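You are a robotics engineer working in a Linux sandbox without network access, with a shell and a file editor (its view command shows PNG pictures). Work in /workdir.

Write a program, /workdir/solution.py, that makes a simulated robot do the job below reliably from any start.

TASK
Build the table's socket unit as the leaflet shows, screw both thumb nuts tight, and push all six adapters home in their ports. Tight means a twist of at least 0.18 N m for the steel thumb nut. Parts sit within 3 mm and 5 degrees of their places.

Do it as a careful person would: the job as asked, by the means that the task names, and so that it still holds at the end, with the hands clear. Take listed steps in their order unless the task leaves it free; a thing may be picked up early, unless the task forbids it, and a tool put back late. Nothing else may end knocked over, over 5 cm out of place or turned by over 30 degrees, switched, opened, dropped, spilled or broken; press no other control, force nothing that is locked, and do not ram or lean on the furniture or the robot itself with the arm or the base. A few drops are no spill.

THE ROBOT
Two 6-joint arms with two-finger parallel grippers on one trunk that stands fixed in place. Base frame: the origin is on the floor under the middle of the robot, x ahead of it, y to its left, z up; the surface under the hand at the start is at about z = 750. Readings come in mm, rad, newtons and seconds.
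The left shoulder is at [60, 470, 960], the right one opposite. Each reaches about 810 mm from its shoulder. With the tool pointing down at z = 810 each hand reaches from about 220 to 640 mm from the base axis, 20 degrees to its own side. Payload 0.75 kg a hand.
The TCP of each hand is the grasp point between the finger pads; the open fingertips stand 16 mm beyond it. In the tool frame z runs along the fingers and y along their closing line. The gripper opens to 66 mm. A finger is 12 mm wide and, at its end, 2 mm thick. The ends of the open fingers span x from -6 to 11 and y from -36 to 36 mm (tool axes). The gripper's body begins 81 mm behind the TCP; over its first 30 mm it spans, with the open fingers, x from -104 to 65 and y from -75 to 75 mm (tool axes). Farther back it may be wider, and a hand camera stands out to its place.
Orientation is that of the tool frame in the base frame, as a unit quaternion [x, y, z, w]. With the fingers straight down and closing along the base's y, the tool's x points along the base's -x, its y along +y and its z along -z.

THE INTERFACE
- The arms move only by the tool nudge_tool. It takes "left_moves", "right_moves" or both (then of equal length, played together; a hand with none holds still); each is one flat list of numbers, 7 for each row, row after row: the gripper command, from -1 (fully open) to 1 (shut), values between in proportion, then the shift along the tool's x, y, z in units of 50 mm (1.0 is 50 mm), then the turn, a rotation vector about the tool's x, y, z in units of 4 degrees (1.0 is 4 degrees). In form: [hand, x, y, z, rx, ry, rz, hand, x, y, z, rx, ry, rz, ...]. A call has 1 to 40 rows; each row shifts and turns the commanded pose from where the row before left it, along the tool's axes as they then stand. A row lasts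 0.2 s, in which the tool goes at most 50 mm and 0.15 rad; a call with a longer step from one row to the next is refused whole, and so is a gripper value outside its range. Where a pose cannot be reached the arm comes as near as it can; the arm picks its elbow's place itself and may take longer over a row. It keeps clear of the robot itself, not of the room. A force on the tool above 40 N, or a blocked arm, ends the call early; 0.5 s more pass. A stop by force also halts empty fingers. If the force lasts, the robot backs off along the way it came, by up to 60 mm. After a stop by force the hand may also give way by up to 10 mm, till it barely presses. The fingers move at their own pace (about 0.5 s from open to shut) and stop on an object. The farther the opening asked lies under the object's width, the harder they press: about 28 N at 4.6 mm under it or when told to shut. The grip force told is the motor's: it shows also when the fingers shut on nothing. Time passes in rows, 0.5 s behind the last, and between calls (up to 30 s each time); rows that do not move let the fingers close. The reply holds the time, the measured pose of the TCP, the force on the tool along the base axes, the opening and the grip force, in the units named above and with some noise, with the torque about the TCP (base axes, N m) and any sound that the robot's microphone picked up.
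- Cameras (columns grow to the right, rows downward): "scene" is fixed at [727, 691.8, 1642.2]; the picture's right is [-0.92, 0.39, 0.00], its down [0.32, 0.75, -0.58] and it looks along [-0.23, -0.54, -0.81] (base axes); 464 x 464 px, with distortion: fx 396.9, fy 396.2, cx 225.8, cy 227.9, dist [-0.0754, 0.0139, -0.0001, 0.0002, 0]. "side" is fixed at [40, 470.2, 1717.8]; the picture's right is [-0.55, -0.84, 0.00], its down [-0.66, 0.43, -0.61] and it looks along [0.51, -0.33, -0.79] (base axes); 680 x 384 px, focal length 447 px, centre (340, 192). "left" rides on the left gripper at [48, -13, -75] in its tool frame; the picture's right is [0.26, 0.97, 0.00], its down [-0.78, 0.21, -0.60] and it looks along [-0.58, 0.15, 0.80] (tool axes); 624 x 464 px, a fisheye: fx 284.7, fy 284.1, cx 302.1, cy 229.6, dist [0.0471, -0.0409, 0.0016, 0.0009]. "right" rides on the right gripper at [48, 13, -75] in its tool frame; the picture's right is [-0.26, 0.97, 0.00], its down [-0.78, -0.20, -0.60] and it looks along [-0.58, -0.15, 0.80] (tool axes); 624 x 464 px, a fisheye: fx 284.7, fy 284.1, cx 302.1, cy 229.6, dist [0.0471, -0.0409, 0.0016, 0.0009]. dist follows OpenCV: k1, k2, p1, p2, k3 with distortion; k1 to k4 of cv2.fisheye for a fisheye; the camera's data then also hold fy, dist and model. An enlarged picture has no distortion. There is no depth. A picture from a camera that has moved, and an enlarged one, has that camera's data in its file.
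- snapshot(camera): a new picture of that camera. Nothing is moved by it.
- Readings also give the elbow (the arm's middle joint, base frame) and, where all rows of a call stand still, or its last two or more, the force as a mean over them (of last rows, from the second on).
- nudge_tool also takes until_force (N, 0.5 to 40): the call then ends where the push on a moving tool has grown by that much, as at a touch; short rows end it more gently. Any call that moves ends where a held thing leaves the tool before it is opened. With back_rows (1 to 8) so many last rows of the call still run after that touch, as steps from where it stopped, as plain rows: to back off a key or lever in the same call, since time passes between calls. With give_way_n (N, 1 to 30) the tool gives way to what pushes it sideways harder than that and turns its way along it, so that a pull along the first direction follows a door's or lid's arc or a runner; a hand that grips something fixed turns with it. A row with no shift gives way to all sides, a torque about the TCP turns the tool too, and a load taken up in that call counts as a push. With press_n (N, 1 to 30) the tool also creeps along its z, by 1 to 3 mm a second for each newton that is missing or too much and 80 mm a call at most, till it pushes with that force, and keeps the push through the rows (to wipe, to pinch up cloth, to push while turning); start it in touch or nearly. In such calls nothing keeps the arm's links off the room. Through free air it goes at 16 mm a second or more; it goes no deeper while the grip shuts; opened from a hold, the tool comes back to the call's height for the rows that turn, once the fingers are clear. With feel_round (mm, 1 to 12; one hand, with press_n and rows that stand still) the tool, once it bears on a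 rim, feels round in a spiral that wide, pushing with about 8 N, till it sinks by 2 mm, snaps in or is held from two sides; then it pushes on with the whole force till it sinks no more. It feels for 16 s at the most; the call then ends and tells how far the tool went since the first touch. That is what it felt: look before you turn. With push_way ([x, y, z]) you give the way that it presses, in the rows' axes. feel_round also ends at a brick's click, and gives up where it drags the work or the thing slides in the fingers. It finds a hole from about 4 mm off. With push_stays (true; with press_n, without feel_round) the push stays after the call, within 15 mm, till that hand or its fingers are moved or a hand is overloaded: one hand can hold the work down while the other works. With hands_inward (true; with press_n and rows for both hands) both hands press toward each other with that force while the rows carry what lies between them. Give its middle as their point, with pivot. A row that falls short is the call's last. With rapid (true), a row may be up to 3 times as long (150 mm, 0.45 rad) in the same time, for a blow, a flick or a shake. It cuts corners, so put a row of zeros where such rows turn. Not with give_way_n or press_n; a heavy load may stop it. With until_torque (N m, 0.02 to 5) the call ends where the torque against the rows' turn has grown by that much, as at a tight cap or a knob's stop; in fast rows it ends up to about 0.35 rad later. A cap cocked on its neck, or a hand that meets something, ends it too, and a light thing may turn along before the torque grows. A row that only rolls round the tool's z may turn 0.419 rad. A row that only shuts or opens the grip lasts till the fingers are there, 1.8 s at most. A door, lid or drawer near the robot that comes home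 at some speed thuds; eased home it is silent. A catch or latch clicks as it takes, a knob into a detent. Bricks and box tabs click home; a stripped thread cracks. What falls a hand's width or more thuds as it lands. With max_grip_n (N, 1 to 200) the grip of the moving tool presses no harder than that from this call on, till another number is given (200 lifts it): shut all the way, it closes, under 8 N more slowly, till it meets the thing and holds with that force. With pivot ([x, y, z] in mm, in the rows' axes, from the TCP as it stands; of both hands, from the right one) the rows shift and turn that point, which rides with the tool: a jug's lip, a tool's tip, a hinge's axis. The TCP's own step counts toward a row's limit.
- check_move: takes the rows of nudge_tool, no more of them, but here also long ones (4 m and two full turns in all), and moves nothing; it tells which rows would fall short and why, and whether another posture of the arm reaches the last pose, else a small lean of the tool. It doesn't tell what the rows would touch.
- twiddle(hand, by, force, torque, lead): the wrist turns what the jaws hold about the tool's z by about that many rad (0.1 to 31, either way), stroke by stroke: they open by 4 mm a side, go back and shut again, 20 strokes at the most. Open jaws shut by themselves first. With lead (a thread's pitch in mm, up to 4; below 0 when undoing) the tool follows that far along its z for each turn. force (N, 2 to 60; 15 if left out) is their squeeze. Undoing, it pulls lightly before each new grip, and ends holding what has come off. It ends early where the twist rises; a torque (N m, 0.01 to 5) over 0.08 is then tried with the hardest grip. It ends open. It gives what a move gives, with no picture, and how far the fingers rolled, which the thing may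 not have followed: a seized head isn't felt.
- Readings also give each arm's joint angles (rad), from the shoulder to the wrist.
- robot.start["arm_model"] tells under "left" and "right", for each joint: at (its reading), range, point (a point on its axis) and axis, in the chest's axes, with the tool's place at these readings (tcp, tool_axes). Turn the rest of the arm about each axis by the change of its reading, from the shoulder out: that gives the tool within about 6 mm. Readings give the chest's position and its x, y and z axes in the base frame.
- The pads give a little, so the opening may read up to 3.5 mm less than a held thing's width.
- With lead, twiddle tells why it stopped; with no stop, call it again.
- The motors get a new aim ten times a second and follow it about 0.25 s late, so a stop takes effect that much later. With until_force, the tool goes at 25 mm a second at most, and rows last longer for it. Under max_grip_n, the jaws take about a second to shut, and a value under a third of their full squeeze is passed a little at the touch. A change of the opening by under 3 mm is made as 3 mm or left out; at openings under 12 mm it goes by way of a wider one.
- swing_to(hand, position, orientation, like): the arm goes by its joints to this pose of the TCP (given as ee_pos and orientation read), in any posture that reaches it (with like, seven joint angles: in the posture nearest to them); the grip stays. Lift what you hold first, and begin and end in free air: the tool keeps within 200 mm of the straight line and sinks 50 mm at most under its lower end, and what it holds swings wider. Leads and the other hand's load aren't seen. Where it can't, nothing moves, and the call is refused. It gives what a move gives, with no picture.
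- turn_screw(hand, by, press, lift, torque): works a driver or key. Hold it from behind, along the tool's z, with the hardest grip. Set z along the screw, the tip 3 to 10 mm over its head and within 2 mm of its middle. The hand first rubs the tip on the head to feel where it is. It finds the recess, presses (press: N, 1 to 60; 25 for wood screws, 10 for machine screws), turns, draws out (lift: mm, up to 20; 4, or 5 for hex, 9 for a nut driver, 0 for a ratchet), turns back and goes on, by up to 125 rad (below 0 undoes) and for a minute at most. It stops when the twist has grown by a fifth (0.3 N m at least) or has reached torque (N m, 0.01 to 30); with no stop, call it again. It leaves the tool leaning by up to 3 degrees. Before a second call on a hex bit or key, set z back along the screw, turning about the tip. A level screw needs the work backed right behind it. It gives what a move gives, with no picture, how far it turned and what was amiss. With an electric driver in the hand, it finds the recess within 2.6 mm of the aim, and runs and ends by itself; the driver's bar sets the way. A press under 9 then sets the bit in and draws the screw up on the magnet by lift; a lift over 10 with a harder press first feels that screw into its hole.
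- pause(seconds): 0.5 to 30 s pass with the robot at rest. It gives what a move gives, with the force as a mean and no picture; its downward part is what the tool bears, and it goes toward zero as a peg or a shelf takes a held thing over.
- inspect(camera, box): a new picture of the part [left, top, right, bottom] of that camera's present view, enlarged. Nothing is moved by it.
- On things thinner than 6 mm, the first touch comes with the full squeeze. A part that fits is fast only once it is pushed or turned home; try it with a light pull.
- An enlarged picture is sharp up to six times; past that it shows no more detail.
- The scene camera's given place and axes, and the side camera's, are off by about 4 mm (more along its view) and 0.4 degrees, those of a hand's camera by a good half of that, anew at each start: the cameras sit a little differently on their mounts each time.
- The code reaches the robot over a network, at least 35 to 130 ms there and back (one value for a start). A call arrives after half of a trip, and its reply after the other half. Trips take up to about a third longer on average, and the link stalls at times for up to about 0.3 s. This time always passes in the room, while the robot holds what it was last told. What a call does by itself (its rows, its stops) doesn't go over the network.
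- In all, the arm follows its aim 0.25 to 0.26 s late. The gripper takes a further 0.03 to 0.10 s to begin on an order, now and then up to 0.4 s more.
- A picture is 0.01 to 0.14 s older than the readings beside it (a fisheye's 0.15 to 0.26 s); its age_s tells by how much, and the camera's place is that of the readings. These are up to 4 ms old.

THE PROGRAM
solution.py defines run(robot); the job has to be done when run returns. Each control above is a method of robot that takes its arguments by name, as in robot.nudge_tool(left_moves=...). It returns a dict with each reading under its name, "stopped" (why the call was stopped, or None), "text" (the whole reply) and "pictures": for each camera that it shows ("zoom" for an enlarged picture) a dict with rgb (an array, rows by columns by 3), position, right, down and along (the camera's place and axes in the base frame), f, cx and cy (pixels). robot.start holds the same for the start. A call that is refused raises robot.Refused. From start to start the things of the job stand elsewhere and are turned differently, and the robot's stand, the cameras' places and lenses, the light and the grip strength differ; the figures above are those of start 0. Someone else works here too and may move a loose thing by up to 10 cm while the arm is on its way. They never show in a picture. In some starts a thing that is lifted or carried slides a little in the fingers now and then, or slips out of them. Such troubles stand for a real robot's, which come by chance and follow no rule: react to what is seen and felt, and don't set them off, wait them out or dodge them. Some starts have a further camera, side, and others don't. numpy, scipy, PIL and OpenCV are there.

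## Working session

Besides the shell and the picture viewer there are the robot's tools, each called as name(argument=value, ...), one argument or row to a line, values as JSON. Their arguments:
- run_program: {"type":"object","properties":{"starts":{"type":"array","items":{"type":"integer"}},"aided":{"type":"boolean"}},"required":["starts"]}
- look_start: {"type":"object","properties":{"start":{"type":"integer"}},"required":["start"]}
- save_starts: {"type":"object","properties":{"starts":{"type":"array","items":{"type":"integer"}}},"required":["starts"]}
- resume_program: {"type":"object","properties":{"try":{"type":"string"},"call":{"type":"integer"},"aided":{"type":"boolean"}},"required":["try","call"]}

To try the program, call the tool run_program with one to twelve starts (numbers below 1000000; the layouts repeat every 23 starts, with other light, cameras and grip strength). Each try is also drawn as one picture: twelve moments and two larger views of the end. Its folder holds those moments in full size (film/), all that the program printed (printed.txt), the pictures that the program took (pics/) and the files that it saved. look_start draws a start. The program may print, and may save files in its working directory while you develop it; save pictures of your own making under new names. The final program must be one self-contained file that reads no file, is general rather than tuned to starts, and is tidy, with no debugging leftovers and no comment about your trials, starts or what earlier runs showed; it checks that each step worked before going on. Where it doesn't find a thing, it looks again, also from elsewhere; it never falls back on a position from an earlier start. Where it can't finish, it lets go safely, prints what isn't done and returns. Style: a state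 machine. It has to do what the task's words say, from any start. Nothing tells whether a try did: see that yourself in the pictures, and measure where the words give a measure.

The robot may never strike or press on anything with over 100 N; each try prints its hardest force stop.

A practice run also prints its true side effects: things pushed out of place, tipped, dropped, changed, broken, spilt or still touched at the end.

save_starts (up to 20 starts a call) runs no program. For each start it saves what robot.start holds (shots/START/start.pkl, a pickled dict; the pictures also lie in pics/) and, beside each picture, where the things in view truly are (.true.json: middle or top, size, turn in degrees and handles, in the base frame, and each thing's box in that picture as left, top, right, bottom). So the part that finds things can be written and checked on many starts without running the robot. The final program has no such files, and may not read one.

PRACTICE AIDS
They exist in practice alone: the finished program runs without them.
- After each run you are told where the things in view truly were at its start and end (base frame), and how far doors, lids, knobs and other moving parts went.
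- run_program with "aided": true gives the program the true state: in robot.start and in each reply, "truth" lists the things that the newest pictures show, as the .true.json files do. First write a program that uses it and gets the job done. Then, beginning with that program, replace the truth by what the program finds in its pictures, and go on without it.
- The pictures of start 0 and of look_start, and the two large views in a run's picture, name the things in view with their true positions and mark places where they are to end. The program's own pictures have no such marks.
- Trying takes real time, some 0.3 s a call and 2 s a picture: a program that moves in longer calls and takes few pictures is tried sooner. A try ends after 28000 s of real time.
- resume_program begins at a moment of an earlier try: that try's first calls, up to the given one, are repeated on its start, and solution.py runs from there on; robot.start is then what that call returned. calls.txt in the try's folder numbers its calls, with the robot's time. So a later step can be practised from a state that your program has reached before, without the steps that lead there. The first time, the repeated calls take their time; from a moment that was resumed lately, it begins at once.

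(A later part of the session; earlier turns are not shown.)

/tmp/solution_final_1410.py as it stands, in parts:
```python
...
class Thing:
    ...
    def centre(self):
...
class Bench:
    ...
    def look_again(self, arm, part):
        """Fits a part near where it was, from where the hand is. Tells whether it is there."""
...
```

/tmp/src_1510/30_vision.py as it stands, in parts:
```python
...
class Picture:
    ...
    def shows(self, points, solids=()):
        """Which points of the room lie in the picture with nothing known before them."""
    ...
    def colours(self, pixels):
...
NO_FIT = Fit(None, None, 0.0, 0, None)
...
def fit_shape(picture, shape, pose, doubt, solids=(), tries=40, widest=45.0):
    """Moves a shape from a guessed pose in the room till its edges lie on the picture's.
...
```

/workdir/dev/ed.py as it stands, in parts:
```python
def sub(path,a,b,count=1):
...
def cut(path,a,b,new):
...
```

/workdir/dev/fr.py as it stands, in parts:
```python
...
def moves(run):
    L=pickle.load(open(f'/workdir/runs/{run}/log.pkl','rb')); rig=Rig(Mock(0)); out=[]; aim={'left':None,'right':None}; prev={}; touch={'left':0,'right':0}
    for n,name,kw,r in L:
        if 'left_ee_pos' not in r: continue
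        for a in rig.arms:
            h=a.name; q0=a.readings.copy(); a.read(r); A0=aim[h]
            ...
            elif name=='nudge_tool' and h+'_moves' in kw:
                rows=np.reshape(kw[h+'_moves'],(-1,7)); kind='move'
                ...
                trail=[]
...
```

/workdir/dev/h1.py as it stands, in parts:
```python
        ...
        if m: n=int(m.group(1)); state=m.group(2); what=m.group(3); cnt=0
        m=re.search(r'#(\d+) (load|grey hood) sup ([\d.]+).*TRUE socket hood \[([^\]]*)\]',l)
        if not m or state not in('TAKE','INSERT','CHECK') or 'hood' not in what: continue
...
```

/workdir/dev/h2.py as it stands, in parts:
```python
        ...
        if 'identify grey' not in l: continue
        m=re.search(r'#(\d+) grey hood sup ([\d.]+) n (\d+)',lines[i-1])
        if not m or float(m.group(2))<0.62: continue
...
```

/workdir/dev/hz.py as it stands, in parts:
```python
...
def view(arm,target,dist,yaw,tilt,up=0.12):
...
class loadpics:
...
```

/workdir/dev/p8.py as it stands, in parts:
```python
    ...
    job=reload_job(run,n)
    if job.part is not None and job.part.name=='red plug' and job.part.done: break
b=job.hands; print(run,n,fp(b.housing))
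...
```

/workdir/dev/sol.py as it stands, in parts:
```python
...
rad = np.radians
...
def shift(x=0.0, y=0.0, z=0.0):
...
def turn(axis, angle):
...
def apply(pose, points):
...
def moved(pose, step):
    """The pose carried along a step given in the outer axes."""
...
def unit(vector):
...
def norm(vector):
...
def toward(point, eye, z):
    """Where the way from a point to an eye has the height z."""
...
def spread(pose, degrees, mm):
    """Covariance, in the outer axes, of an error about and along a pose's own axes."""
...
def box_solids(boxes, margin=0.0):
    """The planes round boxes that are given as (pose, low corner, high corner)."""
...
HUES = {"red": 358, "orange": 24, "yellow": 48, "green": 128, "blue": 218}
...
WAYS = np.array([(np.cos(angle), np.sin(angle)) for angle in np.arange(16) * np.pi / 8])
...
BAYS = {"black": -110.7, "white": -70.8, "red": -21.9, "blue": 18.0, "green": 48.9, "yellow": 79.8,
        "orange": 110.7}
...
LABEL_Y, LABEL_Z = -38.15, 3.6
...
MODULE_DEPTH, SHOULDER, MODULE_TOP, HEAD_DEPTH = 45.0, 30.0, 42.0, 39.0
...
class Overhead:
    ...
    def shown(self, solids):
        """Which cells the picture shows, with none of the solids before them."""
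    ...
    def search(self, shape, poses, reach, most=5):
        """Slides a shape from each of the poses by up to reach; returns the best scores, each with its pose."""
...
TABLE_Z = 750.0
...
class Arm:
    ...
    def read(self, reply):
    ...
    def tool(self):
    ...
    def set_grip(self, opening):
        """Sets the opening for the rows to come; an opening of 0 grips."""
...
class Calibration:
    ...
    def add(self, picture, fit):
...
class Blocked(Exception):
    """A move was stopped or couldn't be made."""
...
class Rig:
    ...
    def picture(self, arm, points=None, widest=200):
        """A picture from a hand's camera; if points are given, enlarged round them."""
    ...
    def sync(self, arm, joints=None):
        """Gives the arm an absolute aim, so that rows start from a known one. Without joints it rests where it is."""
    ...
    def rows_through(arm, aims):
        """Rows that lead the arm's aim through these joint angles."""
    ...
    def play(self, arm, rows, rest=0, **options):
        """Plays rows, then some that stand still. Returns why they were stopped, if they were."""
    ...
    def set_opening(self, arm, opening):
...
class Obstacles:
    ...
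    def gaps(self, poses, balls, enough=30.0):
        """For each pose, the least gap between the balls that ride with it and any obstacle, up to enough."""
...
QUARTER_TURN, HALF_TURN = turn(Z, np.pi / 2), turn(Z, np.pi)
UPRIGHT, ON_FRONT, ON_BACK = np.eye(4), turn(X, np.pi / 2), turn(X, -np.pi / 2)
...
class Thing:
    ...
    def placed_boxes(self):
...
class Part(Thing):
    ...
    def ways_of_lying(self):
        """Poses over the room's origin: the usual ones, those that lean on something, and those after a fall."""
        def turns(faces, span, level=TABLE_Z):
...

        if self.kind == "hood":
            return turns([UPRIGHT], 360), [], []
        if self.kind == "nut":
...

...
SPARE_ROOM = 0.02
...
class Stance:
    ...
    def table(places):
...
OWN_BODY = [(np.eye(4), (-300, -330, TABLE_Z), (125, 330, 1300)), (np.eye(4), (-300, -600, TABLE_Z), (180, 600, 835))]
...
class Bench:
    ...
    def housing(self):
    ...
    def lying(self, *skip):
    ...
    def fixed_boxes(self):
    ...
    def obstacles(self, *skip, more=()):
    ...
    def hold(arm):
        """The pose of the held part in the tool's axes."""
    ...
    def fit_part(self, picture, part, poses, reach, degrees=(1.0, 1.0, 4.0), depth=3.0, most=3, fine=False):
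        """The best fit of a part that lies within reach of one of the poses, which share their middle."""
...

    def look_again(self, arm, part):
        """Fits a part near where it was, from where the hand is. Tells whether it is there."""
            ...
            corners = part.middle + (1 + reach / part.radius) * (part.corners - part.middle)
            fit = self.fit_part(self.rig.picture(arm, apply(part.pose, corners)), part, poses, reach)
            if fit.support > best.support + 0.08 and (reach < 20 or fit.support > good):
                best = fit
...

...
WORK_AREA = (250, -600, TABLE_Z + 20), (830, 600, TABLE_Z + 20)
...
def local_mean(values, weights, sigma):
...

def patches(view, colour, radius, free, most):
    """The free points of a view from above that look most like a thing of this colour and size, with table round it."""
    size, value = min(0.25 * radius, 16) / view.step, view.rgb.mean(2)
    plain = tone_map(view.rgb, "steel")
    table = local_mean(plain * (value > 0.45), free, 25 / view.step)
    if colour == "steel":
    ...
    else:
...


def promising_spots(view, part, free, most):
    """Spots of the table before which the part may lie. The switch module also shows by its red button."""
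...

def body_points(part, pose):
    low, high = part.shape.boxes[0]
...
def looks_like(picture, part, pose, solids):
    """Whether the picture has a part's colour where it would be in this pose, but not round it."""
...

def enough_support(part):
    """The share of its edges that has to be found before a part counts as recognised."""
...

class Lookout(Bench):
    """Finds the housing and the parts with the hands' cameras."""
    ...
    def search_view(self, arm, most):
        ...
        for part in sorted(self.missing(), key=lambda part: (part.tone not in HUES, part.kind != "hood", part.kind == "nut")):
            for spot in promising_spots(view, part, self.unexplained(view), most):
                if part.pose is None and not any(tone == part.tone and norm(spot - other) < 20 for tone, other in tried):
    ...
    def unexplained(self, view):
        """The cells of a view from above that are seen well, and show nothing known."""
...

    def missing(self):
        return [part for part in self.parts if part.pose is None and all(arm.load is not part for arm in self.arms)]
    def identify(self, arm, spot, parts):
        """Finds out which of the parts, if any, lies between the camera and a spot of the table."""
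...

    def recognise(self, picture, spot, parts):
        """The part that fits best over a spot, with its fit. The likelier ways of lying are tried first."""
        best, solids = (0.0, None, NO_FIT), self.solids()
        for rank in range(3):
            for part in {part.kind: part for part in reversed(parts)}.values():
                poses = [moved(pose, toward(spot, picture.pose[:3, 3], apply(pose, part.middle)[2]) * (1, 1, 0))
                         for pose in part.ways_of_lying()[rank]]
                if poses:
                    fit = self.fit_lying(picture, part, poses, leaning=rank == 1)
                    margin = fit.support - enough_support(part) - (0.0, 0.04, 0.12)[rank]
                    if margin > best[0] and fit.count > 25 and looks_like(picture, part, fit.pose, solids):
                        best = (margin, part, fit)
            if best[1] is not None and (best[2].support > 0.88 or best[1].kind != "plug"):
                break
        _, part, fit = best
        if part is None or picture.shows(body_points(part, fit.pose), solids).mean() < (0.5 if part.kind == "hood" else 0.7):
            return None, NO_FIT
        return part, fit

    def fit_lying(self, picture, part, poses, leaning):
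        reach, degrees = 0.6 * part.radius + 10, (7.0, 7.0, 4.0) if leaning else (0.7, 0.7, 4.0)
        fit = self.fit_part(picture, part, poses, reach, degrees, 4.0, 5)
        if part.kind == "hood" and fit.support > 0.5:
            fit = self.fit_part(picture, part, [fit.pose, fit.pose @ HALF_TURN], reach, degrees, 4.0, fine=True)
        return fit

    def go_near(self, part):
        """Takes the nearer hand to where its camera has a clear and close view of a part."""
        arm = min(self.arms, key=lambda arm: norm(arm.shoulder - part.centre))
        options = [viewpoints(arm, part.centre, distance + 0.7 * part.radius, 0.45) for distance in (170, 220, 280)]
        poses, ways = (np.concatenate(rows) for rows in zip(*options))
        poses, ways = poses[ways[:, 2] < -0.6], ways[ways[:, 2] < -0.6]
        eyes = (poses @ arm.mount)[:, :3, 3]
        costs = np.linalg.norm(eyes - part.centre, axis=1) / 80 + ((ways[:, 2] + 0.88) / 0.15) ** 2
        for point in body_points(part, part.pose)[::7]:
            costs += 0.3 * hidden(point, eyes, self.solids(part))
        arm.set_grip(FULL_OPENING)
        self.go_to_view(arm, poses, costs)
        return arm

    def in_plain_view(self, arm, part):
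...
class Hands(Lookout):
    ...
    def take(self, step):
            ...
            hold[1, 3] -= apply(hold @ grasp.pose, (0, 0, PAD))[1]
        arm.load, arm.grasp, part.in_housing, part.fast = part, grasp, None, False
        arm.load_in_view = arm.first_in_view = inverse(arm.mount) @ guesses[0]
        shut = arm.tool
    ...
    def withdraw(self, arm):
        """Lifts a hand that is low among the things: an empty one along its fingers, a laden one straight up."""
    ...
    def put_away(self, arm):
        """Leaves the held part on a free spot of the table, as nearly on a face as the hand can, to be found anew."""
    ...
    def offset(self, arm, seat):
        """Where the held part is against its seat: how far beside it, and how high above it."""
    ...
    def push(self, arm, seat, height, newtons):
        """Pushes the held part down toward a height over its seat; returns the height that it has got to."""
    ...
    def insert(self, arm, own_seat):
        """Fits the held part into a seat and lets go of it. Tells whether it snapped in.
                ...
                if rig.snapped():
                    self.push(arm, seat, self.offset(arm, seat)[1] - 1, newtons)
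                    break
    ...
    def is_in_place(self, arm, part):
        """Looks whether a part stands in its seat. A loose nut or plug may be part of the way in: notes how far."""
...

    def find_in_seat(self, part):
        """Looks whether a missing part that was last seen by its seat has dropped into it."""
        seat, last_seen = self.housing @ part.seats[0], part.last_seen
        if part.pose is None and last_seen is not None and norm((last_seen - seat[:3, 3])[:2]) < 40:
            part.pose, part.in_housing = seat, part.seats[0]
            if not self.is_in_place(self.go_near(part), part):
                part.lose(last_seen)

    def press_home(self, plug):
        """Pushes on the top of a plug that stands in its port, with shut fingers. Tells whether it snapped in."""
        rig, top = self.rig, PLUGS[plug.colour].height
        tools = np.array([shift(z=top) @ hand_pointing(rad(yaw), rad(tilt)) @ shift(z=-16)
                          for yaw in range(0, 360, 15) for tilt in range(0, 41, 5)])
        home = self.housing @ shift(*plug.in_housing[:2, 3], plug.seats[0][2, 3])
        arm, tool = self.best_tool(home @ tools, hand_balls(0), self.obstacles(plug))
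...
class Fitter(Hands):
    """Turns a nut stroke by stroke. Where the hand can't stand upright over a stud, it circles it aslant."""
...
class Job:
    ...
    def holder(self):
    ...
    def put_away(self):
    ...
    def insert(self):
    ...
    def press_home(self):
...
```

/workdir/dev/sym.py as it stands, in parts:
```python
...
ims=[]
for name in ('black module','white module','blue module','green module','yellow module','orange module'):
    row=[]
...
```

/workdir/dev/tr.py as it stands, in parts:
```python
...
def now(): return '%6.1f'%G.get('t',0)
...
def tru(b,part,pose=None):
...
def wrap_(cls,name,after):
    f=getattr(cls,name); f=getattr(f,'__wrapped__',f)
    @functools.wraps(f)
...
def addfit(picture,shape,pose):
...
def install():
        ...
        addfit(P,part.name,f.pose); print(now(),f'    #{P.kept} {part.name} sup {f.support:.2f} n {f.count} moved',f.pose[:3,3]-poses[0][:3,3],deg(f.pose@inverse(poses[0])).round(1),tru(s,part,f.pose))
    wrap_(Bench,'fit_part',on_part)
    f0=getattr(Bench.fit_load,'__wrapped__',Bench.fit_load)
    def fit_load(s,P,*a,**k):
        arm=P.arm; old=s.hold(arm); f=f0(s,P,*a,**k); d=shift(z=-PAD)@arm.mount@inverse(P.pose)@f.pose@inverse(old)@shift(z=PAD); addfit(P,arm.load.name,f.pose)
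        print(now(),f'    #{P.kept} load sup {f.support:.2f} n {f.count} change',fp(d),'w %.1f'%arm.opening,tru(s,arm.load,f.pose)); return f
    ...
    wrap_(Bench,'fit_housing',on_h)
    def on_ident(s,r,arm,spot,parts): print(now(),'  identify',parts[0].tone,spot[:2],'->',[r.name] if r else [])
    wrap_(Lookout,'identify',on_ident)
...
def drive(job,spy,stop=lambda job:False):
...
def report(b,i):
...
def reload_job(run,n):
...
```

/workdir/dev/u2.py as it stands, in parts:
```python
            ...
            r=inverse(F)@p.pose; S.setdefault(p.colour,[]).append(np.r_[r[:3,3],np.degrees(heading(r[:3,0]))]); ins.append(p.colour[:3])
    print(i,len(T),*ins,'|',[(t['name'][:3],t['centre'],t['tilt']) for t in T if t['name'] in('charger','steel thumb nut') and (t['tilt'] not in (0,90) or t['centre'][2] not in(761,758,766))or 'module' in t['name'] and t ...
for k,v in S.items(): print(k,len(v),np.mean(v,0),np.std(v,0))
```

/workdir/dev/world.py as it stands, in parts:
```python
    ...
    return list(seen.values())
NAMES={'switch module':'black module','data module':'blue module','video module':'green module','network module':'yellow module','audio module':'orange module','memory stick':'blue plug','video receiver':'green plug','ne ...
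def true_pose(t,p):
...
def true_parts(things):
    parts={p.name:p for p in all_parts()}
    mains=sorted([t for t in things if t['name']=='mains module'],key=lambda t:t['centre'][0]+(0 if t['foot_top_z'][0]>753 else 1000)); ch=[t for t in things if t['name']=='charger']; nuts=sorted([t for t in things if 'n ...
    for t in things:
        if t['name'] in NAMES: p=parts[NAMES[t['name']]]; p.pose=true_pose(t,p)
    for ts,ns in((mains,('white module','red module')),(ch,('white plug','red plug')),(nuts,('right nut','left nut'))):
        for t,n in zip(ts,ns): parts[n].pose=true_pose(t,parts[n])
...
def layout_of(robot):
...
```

```bash
cd /workdir/dev && python3 - <<'EOF'
from ed import *
sub('75','''def patches(view, colour, radius, free, most):
    """The free points of a view from above that look most like a thing of this colour and size, with table round it."""''',
'''def patches(view, colour, radius, free, bare, most):
    """The free points of a view from above that look most like a thing of this colour and size.

    The bare cells round them, which show nothing known, have to look like the table."""''')
sub('75','''    table = local_mean(plain * (value > 0.45), free, 25 / view.step)''','''    table = local_mean(np.where(bare, plain * (value > 0.45), 1), free, 25 / view.step)''')
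cut('75','def promising_spots','def body_points','')
cut('75','def enough_support','class Lookout','''def enough_support(part, rank, raised, surveyed):
    """The share of its edges that has to be found before a part counts as recognised.

    The less likely a way of lying, the more it takes. Once all else on the table is known, it takes less."""
    share = 0.64 if part.tone in HUES else 0.74 if part.kind == "nut" else 0.77 if surveyed else 0.85
    return share + (0.0, 0.04, 0.06 if surveyed else 0.12)[rank] + 0.05 * raised


''')
cut('75','''            for spot in promising_spots(''','''    def missing(self)''','''            for spot in self.promising_spots(view, part, most):
                if part.pose is None and not any(tone == part.tone and norm(spot - other) < 20 for tone, other in tried):
                    tried.append((part.tone, spot))
                    self.identify(arm, spot, [other for other in self.missing() if other.tone == part.tone])

    def promising_spots(self, view, part, most):
        """Spots of the table before which a part may lie; after the survey also on top of things of other colours.

        The switch module shows by its red button, too, and a hood that fell is looked for where it fell."""
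        free = bare = unexplained(view, self.fixed_boxes(), self.lying())
        if self.surveyed and part.tone in (*HUES, "white"):
            label = (self.housing @ shift(BAYS[part.tone], LABEL_Y), (-22, -7, 0), (22, 7, 5))
            alike = [other for other in self.lying() if other.tone in (part.tone, "black")]
            free = unexplained(view, self.fixtures + OWN_BODY + [label], alike)
        spots, eye = patches(view, part.tone, part.radius, free, bare, most), view.picture.pose[:3, 3]
        middles = []
        if part.tone == "black":
            buttons = patches(view, "red", 12.0, free, bare, most - 1)
            middles = [toward(spot, eye, TABLE_Z + MODULE_TOP) - MODULE_TOP / 2 * Z for spot in buttons]
        if part.kind == "hood" and part.dropped and view.picture.shows(part.last_seen[None], [])[0]:
            middles = [np.r_[part.last_seen[:2], TABLE_Z + 35]]
        return [toward(middle, eye, TABLE_Z + 1) for middle in middles] + spots

''')
sub('75','''def body_points(part, pose):''','''def unexplained(view, boxes, things):
    """The cells of a view from above that are seen well, with none of the boxes and things before them."""
    rays = view.points - view.picture.pose[:3, 3]
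    near = (np.linalg.norm(rays, axis=2) < 560) & (unit(rays)[..., 2] < -0.5)
    near &= ((view.points > np.subtract(WORK_AREA[0], 50)) & (view.points < np.add(WORK_AREA[1], 40))).all(2)
    solids = box_solids(boxes + [box for thing in things for box in thing.placed_boxes()], 2)
    return near & (cv2.erode(view.shown(solids).astype(np.uint8), np.ones((5, 5), np.uint8)) > 0)


def body_points(part, pose):''')
cut('75','''    def recognise(self''','''    def go_near(self''','''    def recognise(self, picture, spot, parts):
        """The part that fits best over a spot, with its fit. The likelier ways of lying are tried first."""
        best, solids, eye = (0.0, None, NO_FIT), self.solids(), picture.pose[:3, 3]
        rises = sorted({0.0, self.height_of_things(spot, eye)}) if self.surveyed else [0.0]
        for rank, rise in itertools.product(range(3), rises):
            for part in {part.kind: part for part in reversed(parts)}.values():
                poses = [moved(pose, toward(spot, eye, apply(pose, part.middle)[2] + rise) * (1, 1, 0) + rise * Z)
                         for pose in part.ways_of_lying()[rank]]
                if poses:
                    fit = self.fit_lying(picture, part, poses, leaning=rank == 1)
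                    margin = fit.support - enough_support(part, rank, rise > 0, self.surveyed)
                    if margin > best[0] and believable(picture, part, fit, solids):
                        best = (margin, part, fit)
            if best[1] is not None and (best[2].support > 0.88 or best[1].kind != "plug" and not self.surveyed):
                break
        return best[1:]

    def height_of_things(self, spot, eye):
        """How high over the table a part would come to rest on the known things between a spot and the eye."""
        heights = np.arange(56.0, 7.0, -4.0)
        feet = np.array([shift(*toward(spot, eye, TABLE_Z + height + 12) - 12 * Z) for height in heights])
        touching = self.obstacles().gaps(feet, np.c_[9 * WAYS[::4], np.zeros(4), np.ones(4)]) < 1.5
        return heights[touching.argmax()] * touching.any()

    def fit_lying(self, picture, part, poses, leaning):
        reach, degrees = 0.6 * part.radius + 10, (7.0, 7.0, 4.0) if leaning else (0.7, 0.7, 4.0)
        fit = self.fit_part(picture, part, poses, reach, degrees, 4.0, 5)
        if part.kind == "hood" and fit.support > 0.5:
            fit = self.fit_part(picture, part, [fit.pose, fit.pose @ HALF_TURN], reach, degrees, 4.0, fine=True)
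        return self.fit_askew(picture, part, fit) if self.surveyed and 0.45 < fit.support < 0.88 else fit

    def fit_askew(self, picture, part, level_fit):
        """Lets a fit tilt and rise, as a part does that fell onto something. That has to make it much better."""
        best = fit = level_fit
        for _ in range(3):
            ray = np.r_[0, 0, 0, 8 * unit(apply(fit.pose, part.middle) - picture.pose[:3, 3])]
            doubt = spread(fit.pose @ shift(*part.middle), (6.0, 3.0, 1.0) if part.kind == "hood" else 8.0, 2.5)
            fit = fit_shape(picture, part.shape, fit.pose, doubt + np.outer(ray, ray), self.solids(part))
            if fit.support > max(best.support, level_fit.support + 0.06) and fit.count > 0.7 * level_fit.count:
                best = fit
        return best

''')
sub('75','''def enough_support(''','''def believable(picture, part, fit, solids):
    """Whether a fit is of a part that lies over the table, is well in view and has the right colour."""
    in_view = picture.shows(body_points(part, fit.pose), solids).mean() >= (0.5 if part.kind == "hood" else 0.7)
    if fit.count <= 25 or not in_view or apply(fit.pose, part.corners)[:, 2].min() < TABLE_Z - 10:
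        return False
    return looks_like(picture, part, fit.pose, solids) or part.kind == "hood" and fit.support > 0.86 and fit.count > 200


def enough_support(''')
sub('55','''            return turns([UPRIGHT], 360), [], []''','''            return turns([UPRIGHT], 360), [], turns([turn(X, rad(roll)) for roll in (-30, 30)], 360)''')
cut('80','''    def find_in_seat(self''','''    def press_home(self''','''    def find_in_seat(self, part):
        """Looks whether a missing part that was last seen by its seat has dropped into it.

        A plug that was found standing in its port counts as being in it."""
        seat, last_seen = self.housing @ part.seats[0], part.last_seen
        if part.pose is None and last_seen is not None and norm((last_seen - seat[:3, 3])[:2]) < 40:
            part.pose, part.in_housing = seat, part.seats[0]
            if not self.is_in_place(self.go_near(part), part):
                part.pose = part.in_housing = None
        elif part.pose is not None and part.kind == "plug" and part.in_housing is None:
            if norm(part.pose[:2, 3] - seat[:2, 3]) < 5 and part.pose[2, 2] > np.cos(rad(8)):
                part.pose, part.in_housing = seat, part.seats[0]

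''')
sub('80','''                    self.push(arm, seat, self.offset(arm, seat)[1] - 1, newtons)''','''                    self.push(arm, seat, self.offset(arm, seat)[1] - 1, min(newtons, 24))''')
EOF
cd .. && python3 build.py && sed -n 40,94p src/30_vision.py
```

```text
    def pixels(self, points):
        return self.project(apply(inverse(self.pose), points))

    def rays(self, pixels):
        """Directions of pixels, in the room's axes."""
        flat = (np.asarray(pixels, float) - self.centre) / (self.f, self.fy)
        bent = np.linalg.norm(flat, axis=-1, keepdims=True) + 1e-9
        true = bent
        if self.lens:
            terms = [*(self.dist[::-1] if self.lens == "fisheye" else self.dist[1::-1]), 1]
            for _ in range(8):
                true = bent / np.polyval(terms, true ** 2)
        angle = true if self.lens == "fisheye" else np.arctan(true)
        return np.concatenate([flat / bent * np.sin(angle), np.cos(angle)], -1) @ self.pose[:3, :3].T

    def on_level(self, pixels, z):
        """Where pixels meet the level z."""
        rays, eye = self.rays(pixels), self.pose[:3, 3]
        return eye + rays * (z - eye[2]) / np.minimum(rays[..., 2:], -0.02)

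    def inside(self, pixels, margin=3):
        ok = ((pixels > margin) & (pixels < self.size - 1 - margin)).all(-1)
        if self.lens == "fisheye":
            ok &= np.linalg.norm(pixels - self.centre, axis=-1) < 1.07 * self.f
        return ok

    def shows(self, points, solids=()):
        """Which points of the room lie in the picture with nothing known before them."""
        local = apply(inverse(self.pose), points)
        return ((local[:, 2] > 5) & self.inside(self.project(local))
                & ~hidden(np.zeros(3), local, self.blockers) & ~hidden(self.pose[:3, 3], points, solids))

    def colours(self, pixels):
        grid = np.asarray(pixels, np.float32)
        flat = grid.reshape(-1, grid.shape[-2], 2)
        return cv2.remap(self.rgb, flat, None, cv2.INTER_LINEAR,
                         borderMode=cv2.BORDER_REPLICATE).reshape(*grid.shape[:-1], 3)


def hue_and_depth(rgb):
    """Hue in degrees, and how deep the colour is (0 for grey)."""
    shape = rgb.shape[:-1]
    hsv = cv2.cvtColor(np.ascontiguousarray(rgb, np.float32).reshape(1, -1, 3), cv2.COLOR_RGB2HSV)[0]
    return hsv[:, 0].reshape(shape), (hsv[:, 1] * hsv[:, 2] / (hsv[:, 2] + 0.08)).reshape(shape)


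def likeness(hue, depth, colour):
    """From 0 to 1: how well a hue and depth fit one of the parts' colours."""
    width = 14 if colour in ("red", "orange", "yellow") else 32
    off = np.abs((hue - HUES[colour] + 180) % 360 - 180)
    return np.clip((width - off) / (0.35 * width), 0, 1) * np.clip((depth - 0.14) / 0.14, 0, 1)


def edge_candidates(picture, pixels, normals, tints, creases, window, scale, count=4):
    """Steps in colour along each normal: their offsets in pixels, and their strengths from 0 to 1.
```

```bash
cd /workdir/dev && cat > drop.py <<'EOF'
"practice harness: lets parts go in mid-carry to exercise the recovery; no tightening"
import sys; sys.path.insert(0,'/workdir/dev')
from tr import *
NAMES={'black module':'switch module','white module':'mains module','red module':'mains module','blue module':'data module','green module':'video module','yellow module':'network module','orange module':'audio module','grey hood':'socket hood','left nut':'steel thumb nut','right nut':'steel thumb nut','white plug':'charger','red plug':'charger','blue plug':'memory stick','green plug':'video receiver','yellow plug':'network adapter','orange plug':'audio receiver'}
def arm_drops(job,spy,share):
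    rng=np.random.default_rng(int(abs(spy.start['left_ee_pos'][0])*10)); todo={p.name for p in job.hands.parts if rng.random()<share[p.kind]}
    f0=getattr(Rig.follow,'__wrapped__',Rig.follow)
    def follow(s,arm,path,rest=0,free=True):
        p=arm.load
        if p is None or p.name not in todo or len(path)<9 or not free: return f0(s,arm,path,rest,free)
        todo.discard(p.name); k=int(rng.integers(2,min(len(path)-2,14)))
        if not arm.aim_known: s.sync(arm)
        lead=arm.lead(arm.joints,arm.ways); rows=s.rows_through(arm,[q+lead for q in path[:k]]); arm.set_grip(min(arm.opening+16,66)); rows+=s.rows_through(arm,[q+lead for q in path[k:k+2]])
        s.play(arm,rows,2); at=apply(arm.tool@job.hands.hold(arm),p.middle); s.set_opening(arm,0); arm.aim_known=False
        spy.snapshot(camera='scene'); c=[t for t in getattr(spy,'things',[]) if t['name']==NAMES[p.name]]
        t=min(c,key=lambda t:norm(np.subtract(t['centre'],at)[:2])) if c else None
        print(now(),'  DROPPED',p.name,'from',at.round(),'w',arm.opening,'H',job.hands.housing[:2,3].round(),'now',t and (t['centre'],t['yaw'],t['tilt']))
        raise Blocked('let go')
    follow.__wrapped__=f0; Rig.follow=follow
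    Fitter.tighten=lambda s,nut:job.arm
    Job.PATIENCE=12
    def give_up(j):
        print(now(),'  GAVE UP',j.part.name); arm=j.holder()
        if arm is not None: j.hands.withdraw(arm); j.hands.put_away(arm)
        j.part.done=True; j.reviewed=True
        for q in j.hands.parts:
            if j.part.kind=='hood' and q.kind=='nut' or j.part.kind=='module' and q.colour==j.part.colour: q.done=True
        return 'choose'
    Job.give_up=give_up; job.reviewed=True
@logged
def run(robot):
    spy=Spy(robot); job=Job(spy); drive(job,spy,lambda j:j.state=='choose')
    report(job.hands,layout_of(spy))
    arm_drops(job,spy,{'module':.4,'hood':.9,'nut':.5,'plug':.5})
    drive(job,spy)
EOF
cat > h4.py <<'EOF'
"offline recognise: h4.py run ck colour kind pics.."
from tr import *
import time
run=sys.argv[1]; L=loadpics(run); job=reload_job(run,int(sys.argv[2])); b=job.hands; part=b.part(sys.argv[3],sys.argv[4]); part.pose=None
for a in b.arms: a.load=None
lines=open(f'/workdir/runs/{run}/log.txt').read().split('\n'); import re
for i in sys.argv[5:]:
    k=max(j for j,l in enumerate(lines) if f'#{i} ' in l); spot=np.r_[[float(x) for x in re.search(r'\[([^\]]*)\]',lines[k+1]).group(1).split()],751.]
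    t=time.time(); P=L[int(i)]; p,f=b.recognise(P,spot,[part])
    print(i,spot,b.height_of_things(spot,P.pose[:3,3]),p and (round(f.support,2),f.count,apply(f.pose,p.middle).round(),np.degrees(np.arccos(f.pose[2,2])).round()),'%.1fs'%(time.time()-t))
EOF
python3 h4.py 038_start125 374 grey hood 130 131 133 134 137 139 140 142 144 146 149 150 151 190; python3 h4.py 038_start127 834 blue plug 186 187 190
```

```text
130 [416.96 121.03 751.  ] 0.0 (0.92, 261, array([412.,  66., 768.]), np.float64(16.0)) 0.7s
131 [414.    86.79 751.  ] 0.0 (0.92, 267, array([412.,  66., 767.]), np.float64(15.0)) 0.7s
133 [401.7   19.79 751.  ] 0.0 (0.93, 283, array([411.,  65., 767.]), np.float64(16.0)) 1.6s
134 [ 439.99 -445.18  751.  ] 32.0 None 3.0s
137 [410.1   56.19 751.  ] 0.0 (0.89, 508, array([412.,  65., 768.]), np.float64(16.0)) 1.8s
139 [ 578.68 -233.23  751.  ] 8.0 None 3.0s
140 [407.11   5.61 751.  ] 0.0 (0.84, 273, array([416.,  67., 774.]), np.float64(2.0)) 1.6s
142 [412.28 103.79 751.  ] 0.0 (0.83, 430, array([412.,  65., 769.]), np.float64(16.0)) 1.6s
144 [630.97 470.28 751.  ] 0.0 None 1.5s
146 [409.38 120.69 751.  ] 0.0 (0.95, 406, array([413.,  65., 767.]), np.float64(16.0)) 1.6s
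149 [ 444.19 -251.74  751.  ] 8.0 None 2.6s
150 [ 420.02 -161.27  751.  ] 0.0 None 1.4s
151 [ 377.86 -593.8   751.  ] 0.0 None 1.7s
190 [ 427.1  -157.36  751.  ] 0.0 None 1.7s
186 [ 291.7  -224.78  751.  ] 0.0 (0.85, 49, array([ 294., -227.,  756.]), np.float64(90.0)) 0.4s
187 [ 291.88 -224.39  751.  ] 0.0 (0.76, 71, array([ 293., -226.,  757.]), np.float64(90.0)) 0.4s
190 [ 291.44 -223.32  751.  ] 0.0 None 0.4s
```

```bash
cd /workdir/dev && python3 - <<'EOF'
from ed import *
s=open('/workdir/src/75_lookout.py').read(); i=s.index('    def fit_askew'); j=s.index('    def go_near'); body=s[i:j]
sub('75',body,'')
sub('70','    def look_again(self',body+'    def look_again(self')
sub('70','''            fit = self.fit_part(self.rig.picture(arm, apply(part.pose, corners)), part, poses, reach)
''','''            picture = self.rig.picture(arm, apply(part.pose, corners))
            fit = self.fit_part(picture, part, poses, reach)
            if part.dropped and 0.45 < fit.support < 0.88:
                fit = self.fit_askew(picture, part, fit)
''')
sub('80','''        arm.load, arm.grasp, part.in_housing, part.fast = part, grasp, None, False
''','''        arm.load, arm.grasp, part.in_housing = part, grasp, None
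        part.fast = part.dropped = False
''')
sub('/workdir/dev/tr.py',"    wrap_(Bench,'fit_part',on_part)","""    wrap_(Bench,'fit_part',on_part)
    def on_askew(s,f,P,part,old):
        if f is not old: addfit(P,part.name,f.pose); print(now(),f'    #{P.kept} askew sup {f.support:.2f} n {f.count} at',apply(f.pose,part.middle).round(),'tilt %.0f'%np.degrees(np.arccos(f.pose[2,2].clip(-1,1))),tru(s,part,f.pose))
    wrap_(Bench,'fit_askew',on_askew)""")
sub('/workdir/dev/tr.py',"'->',[r.name] if r else [])","'->',[r.name,r.centre.round(),round(np.degrees(np.arccos(r.pose[2,2].clip(-1,1)))),tru(s,r)] if r else [])")
EOF
cd .. && python3 build.py && cp dev/drop.py solution.py
```

```text
(no output)
```

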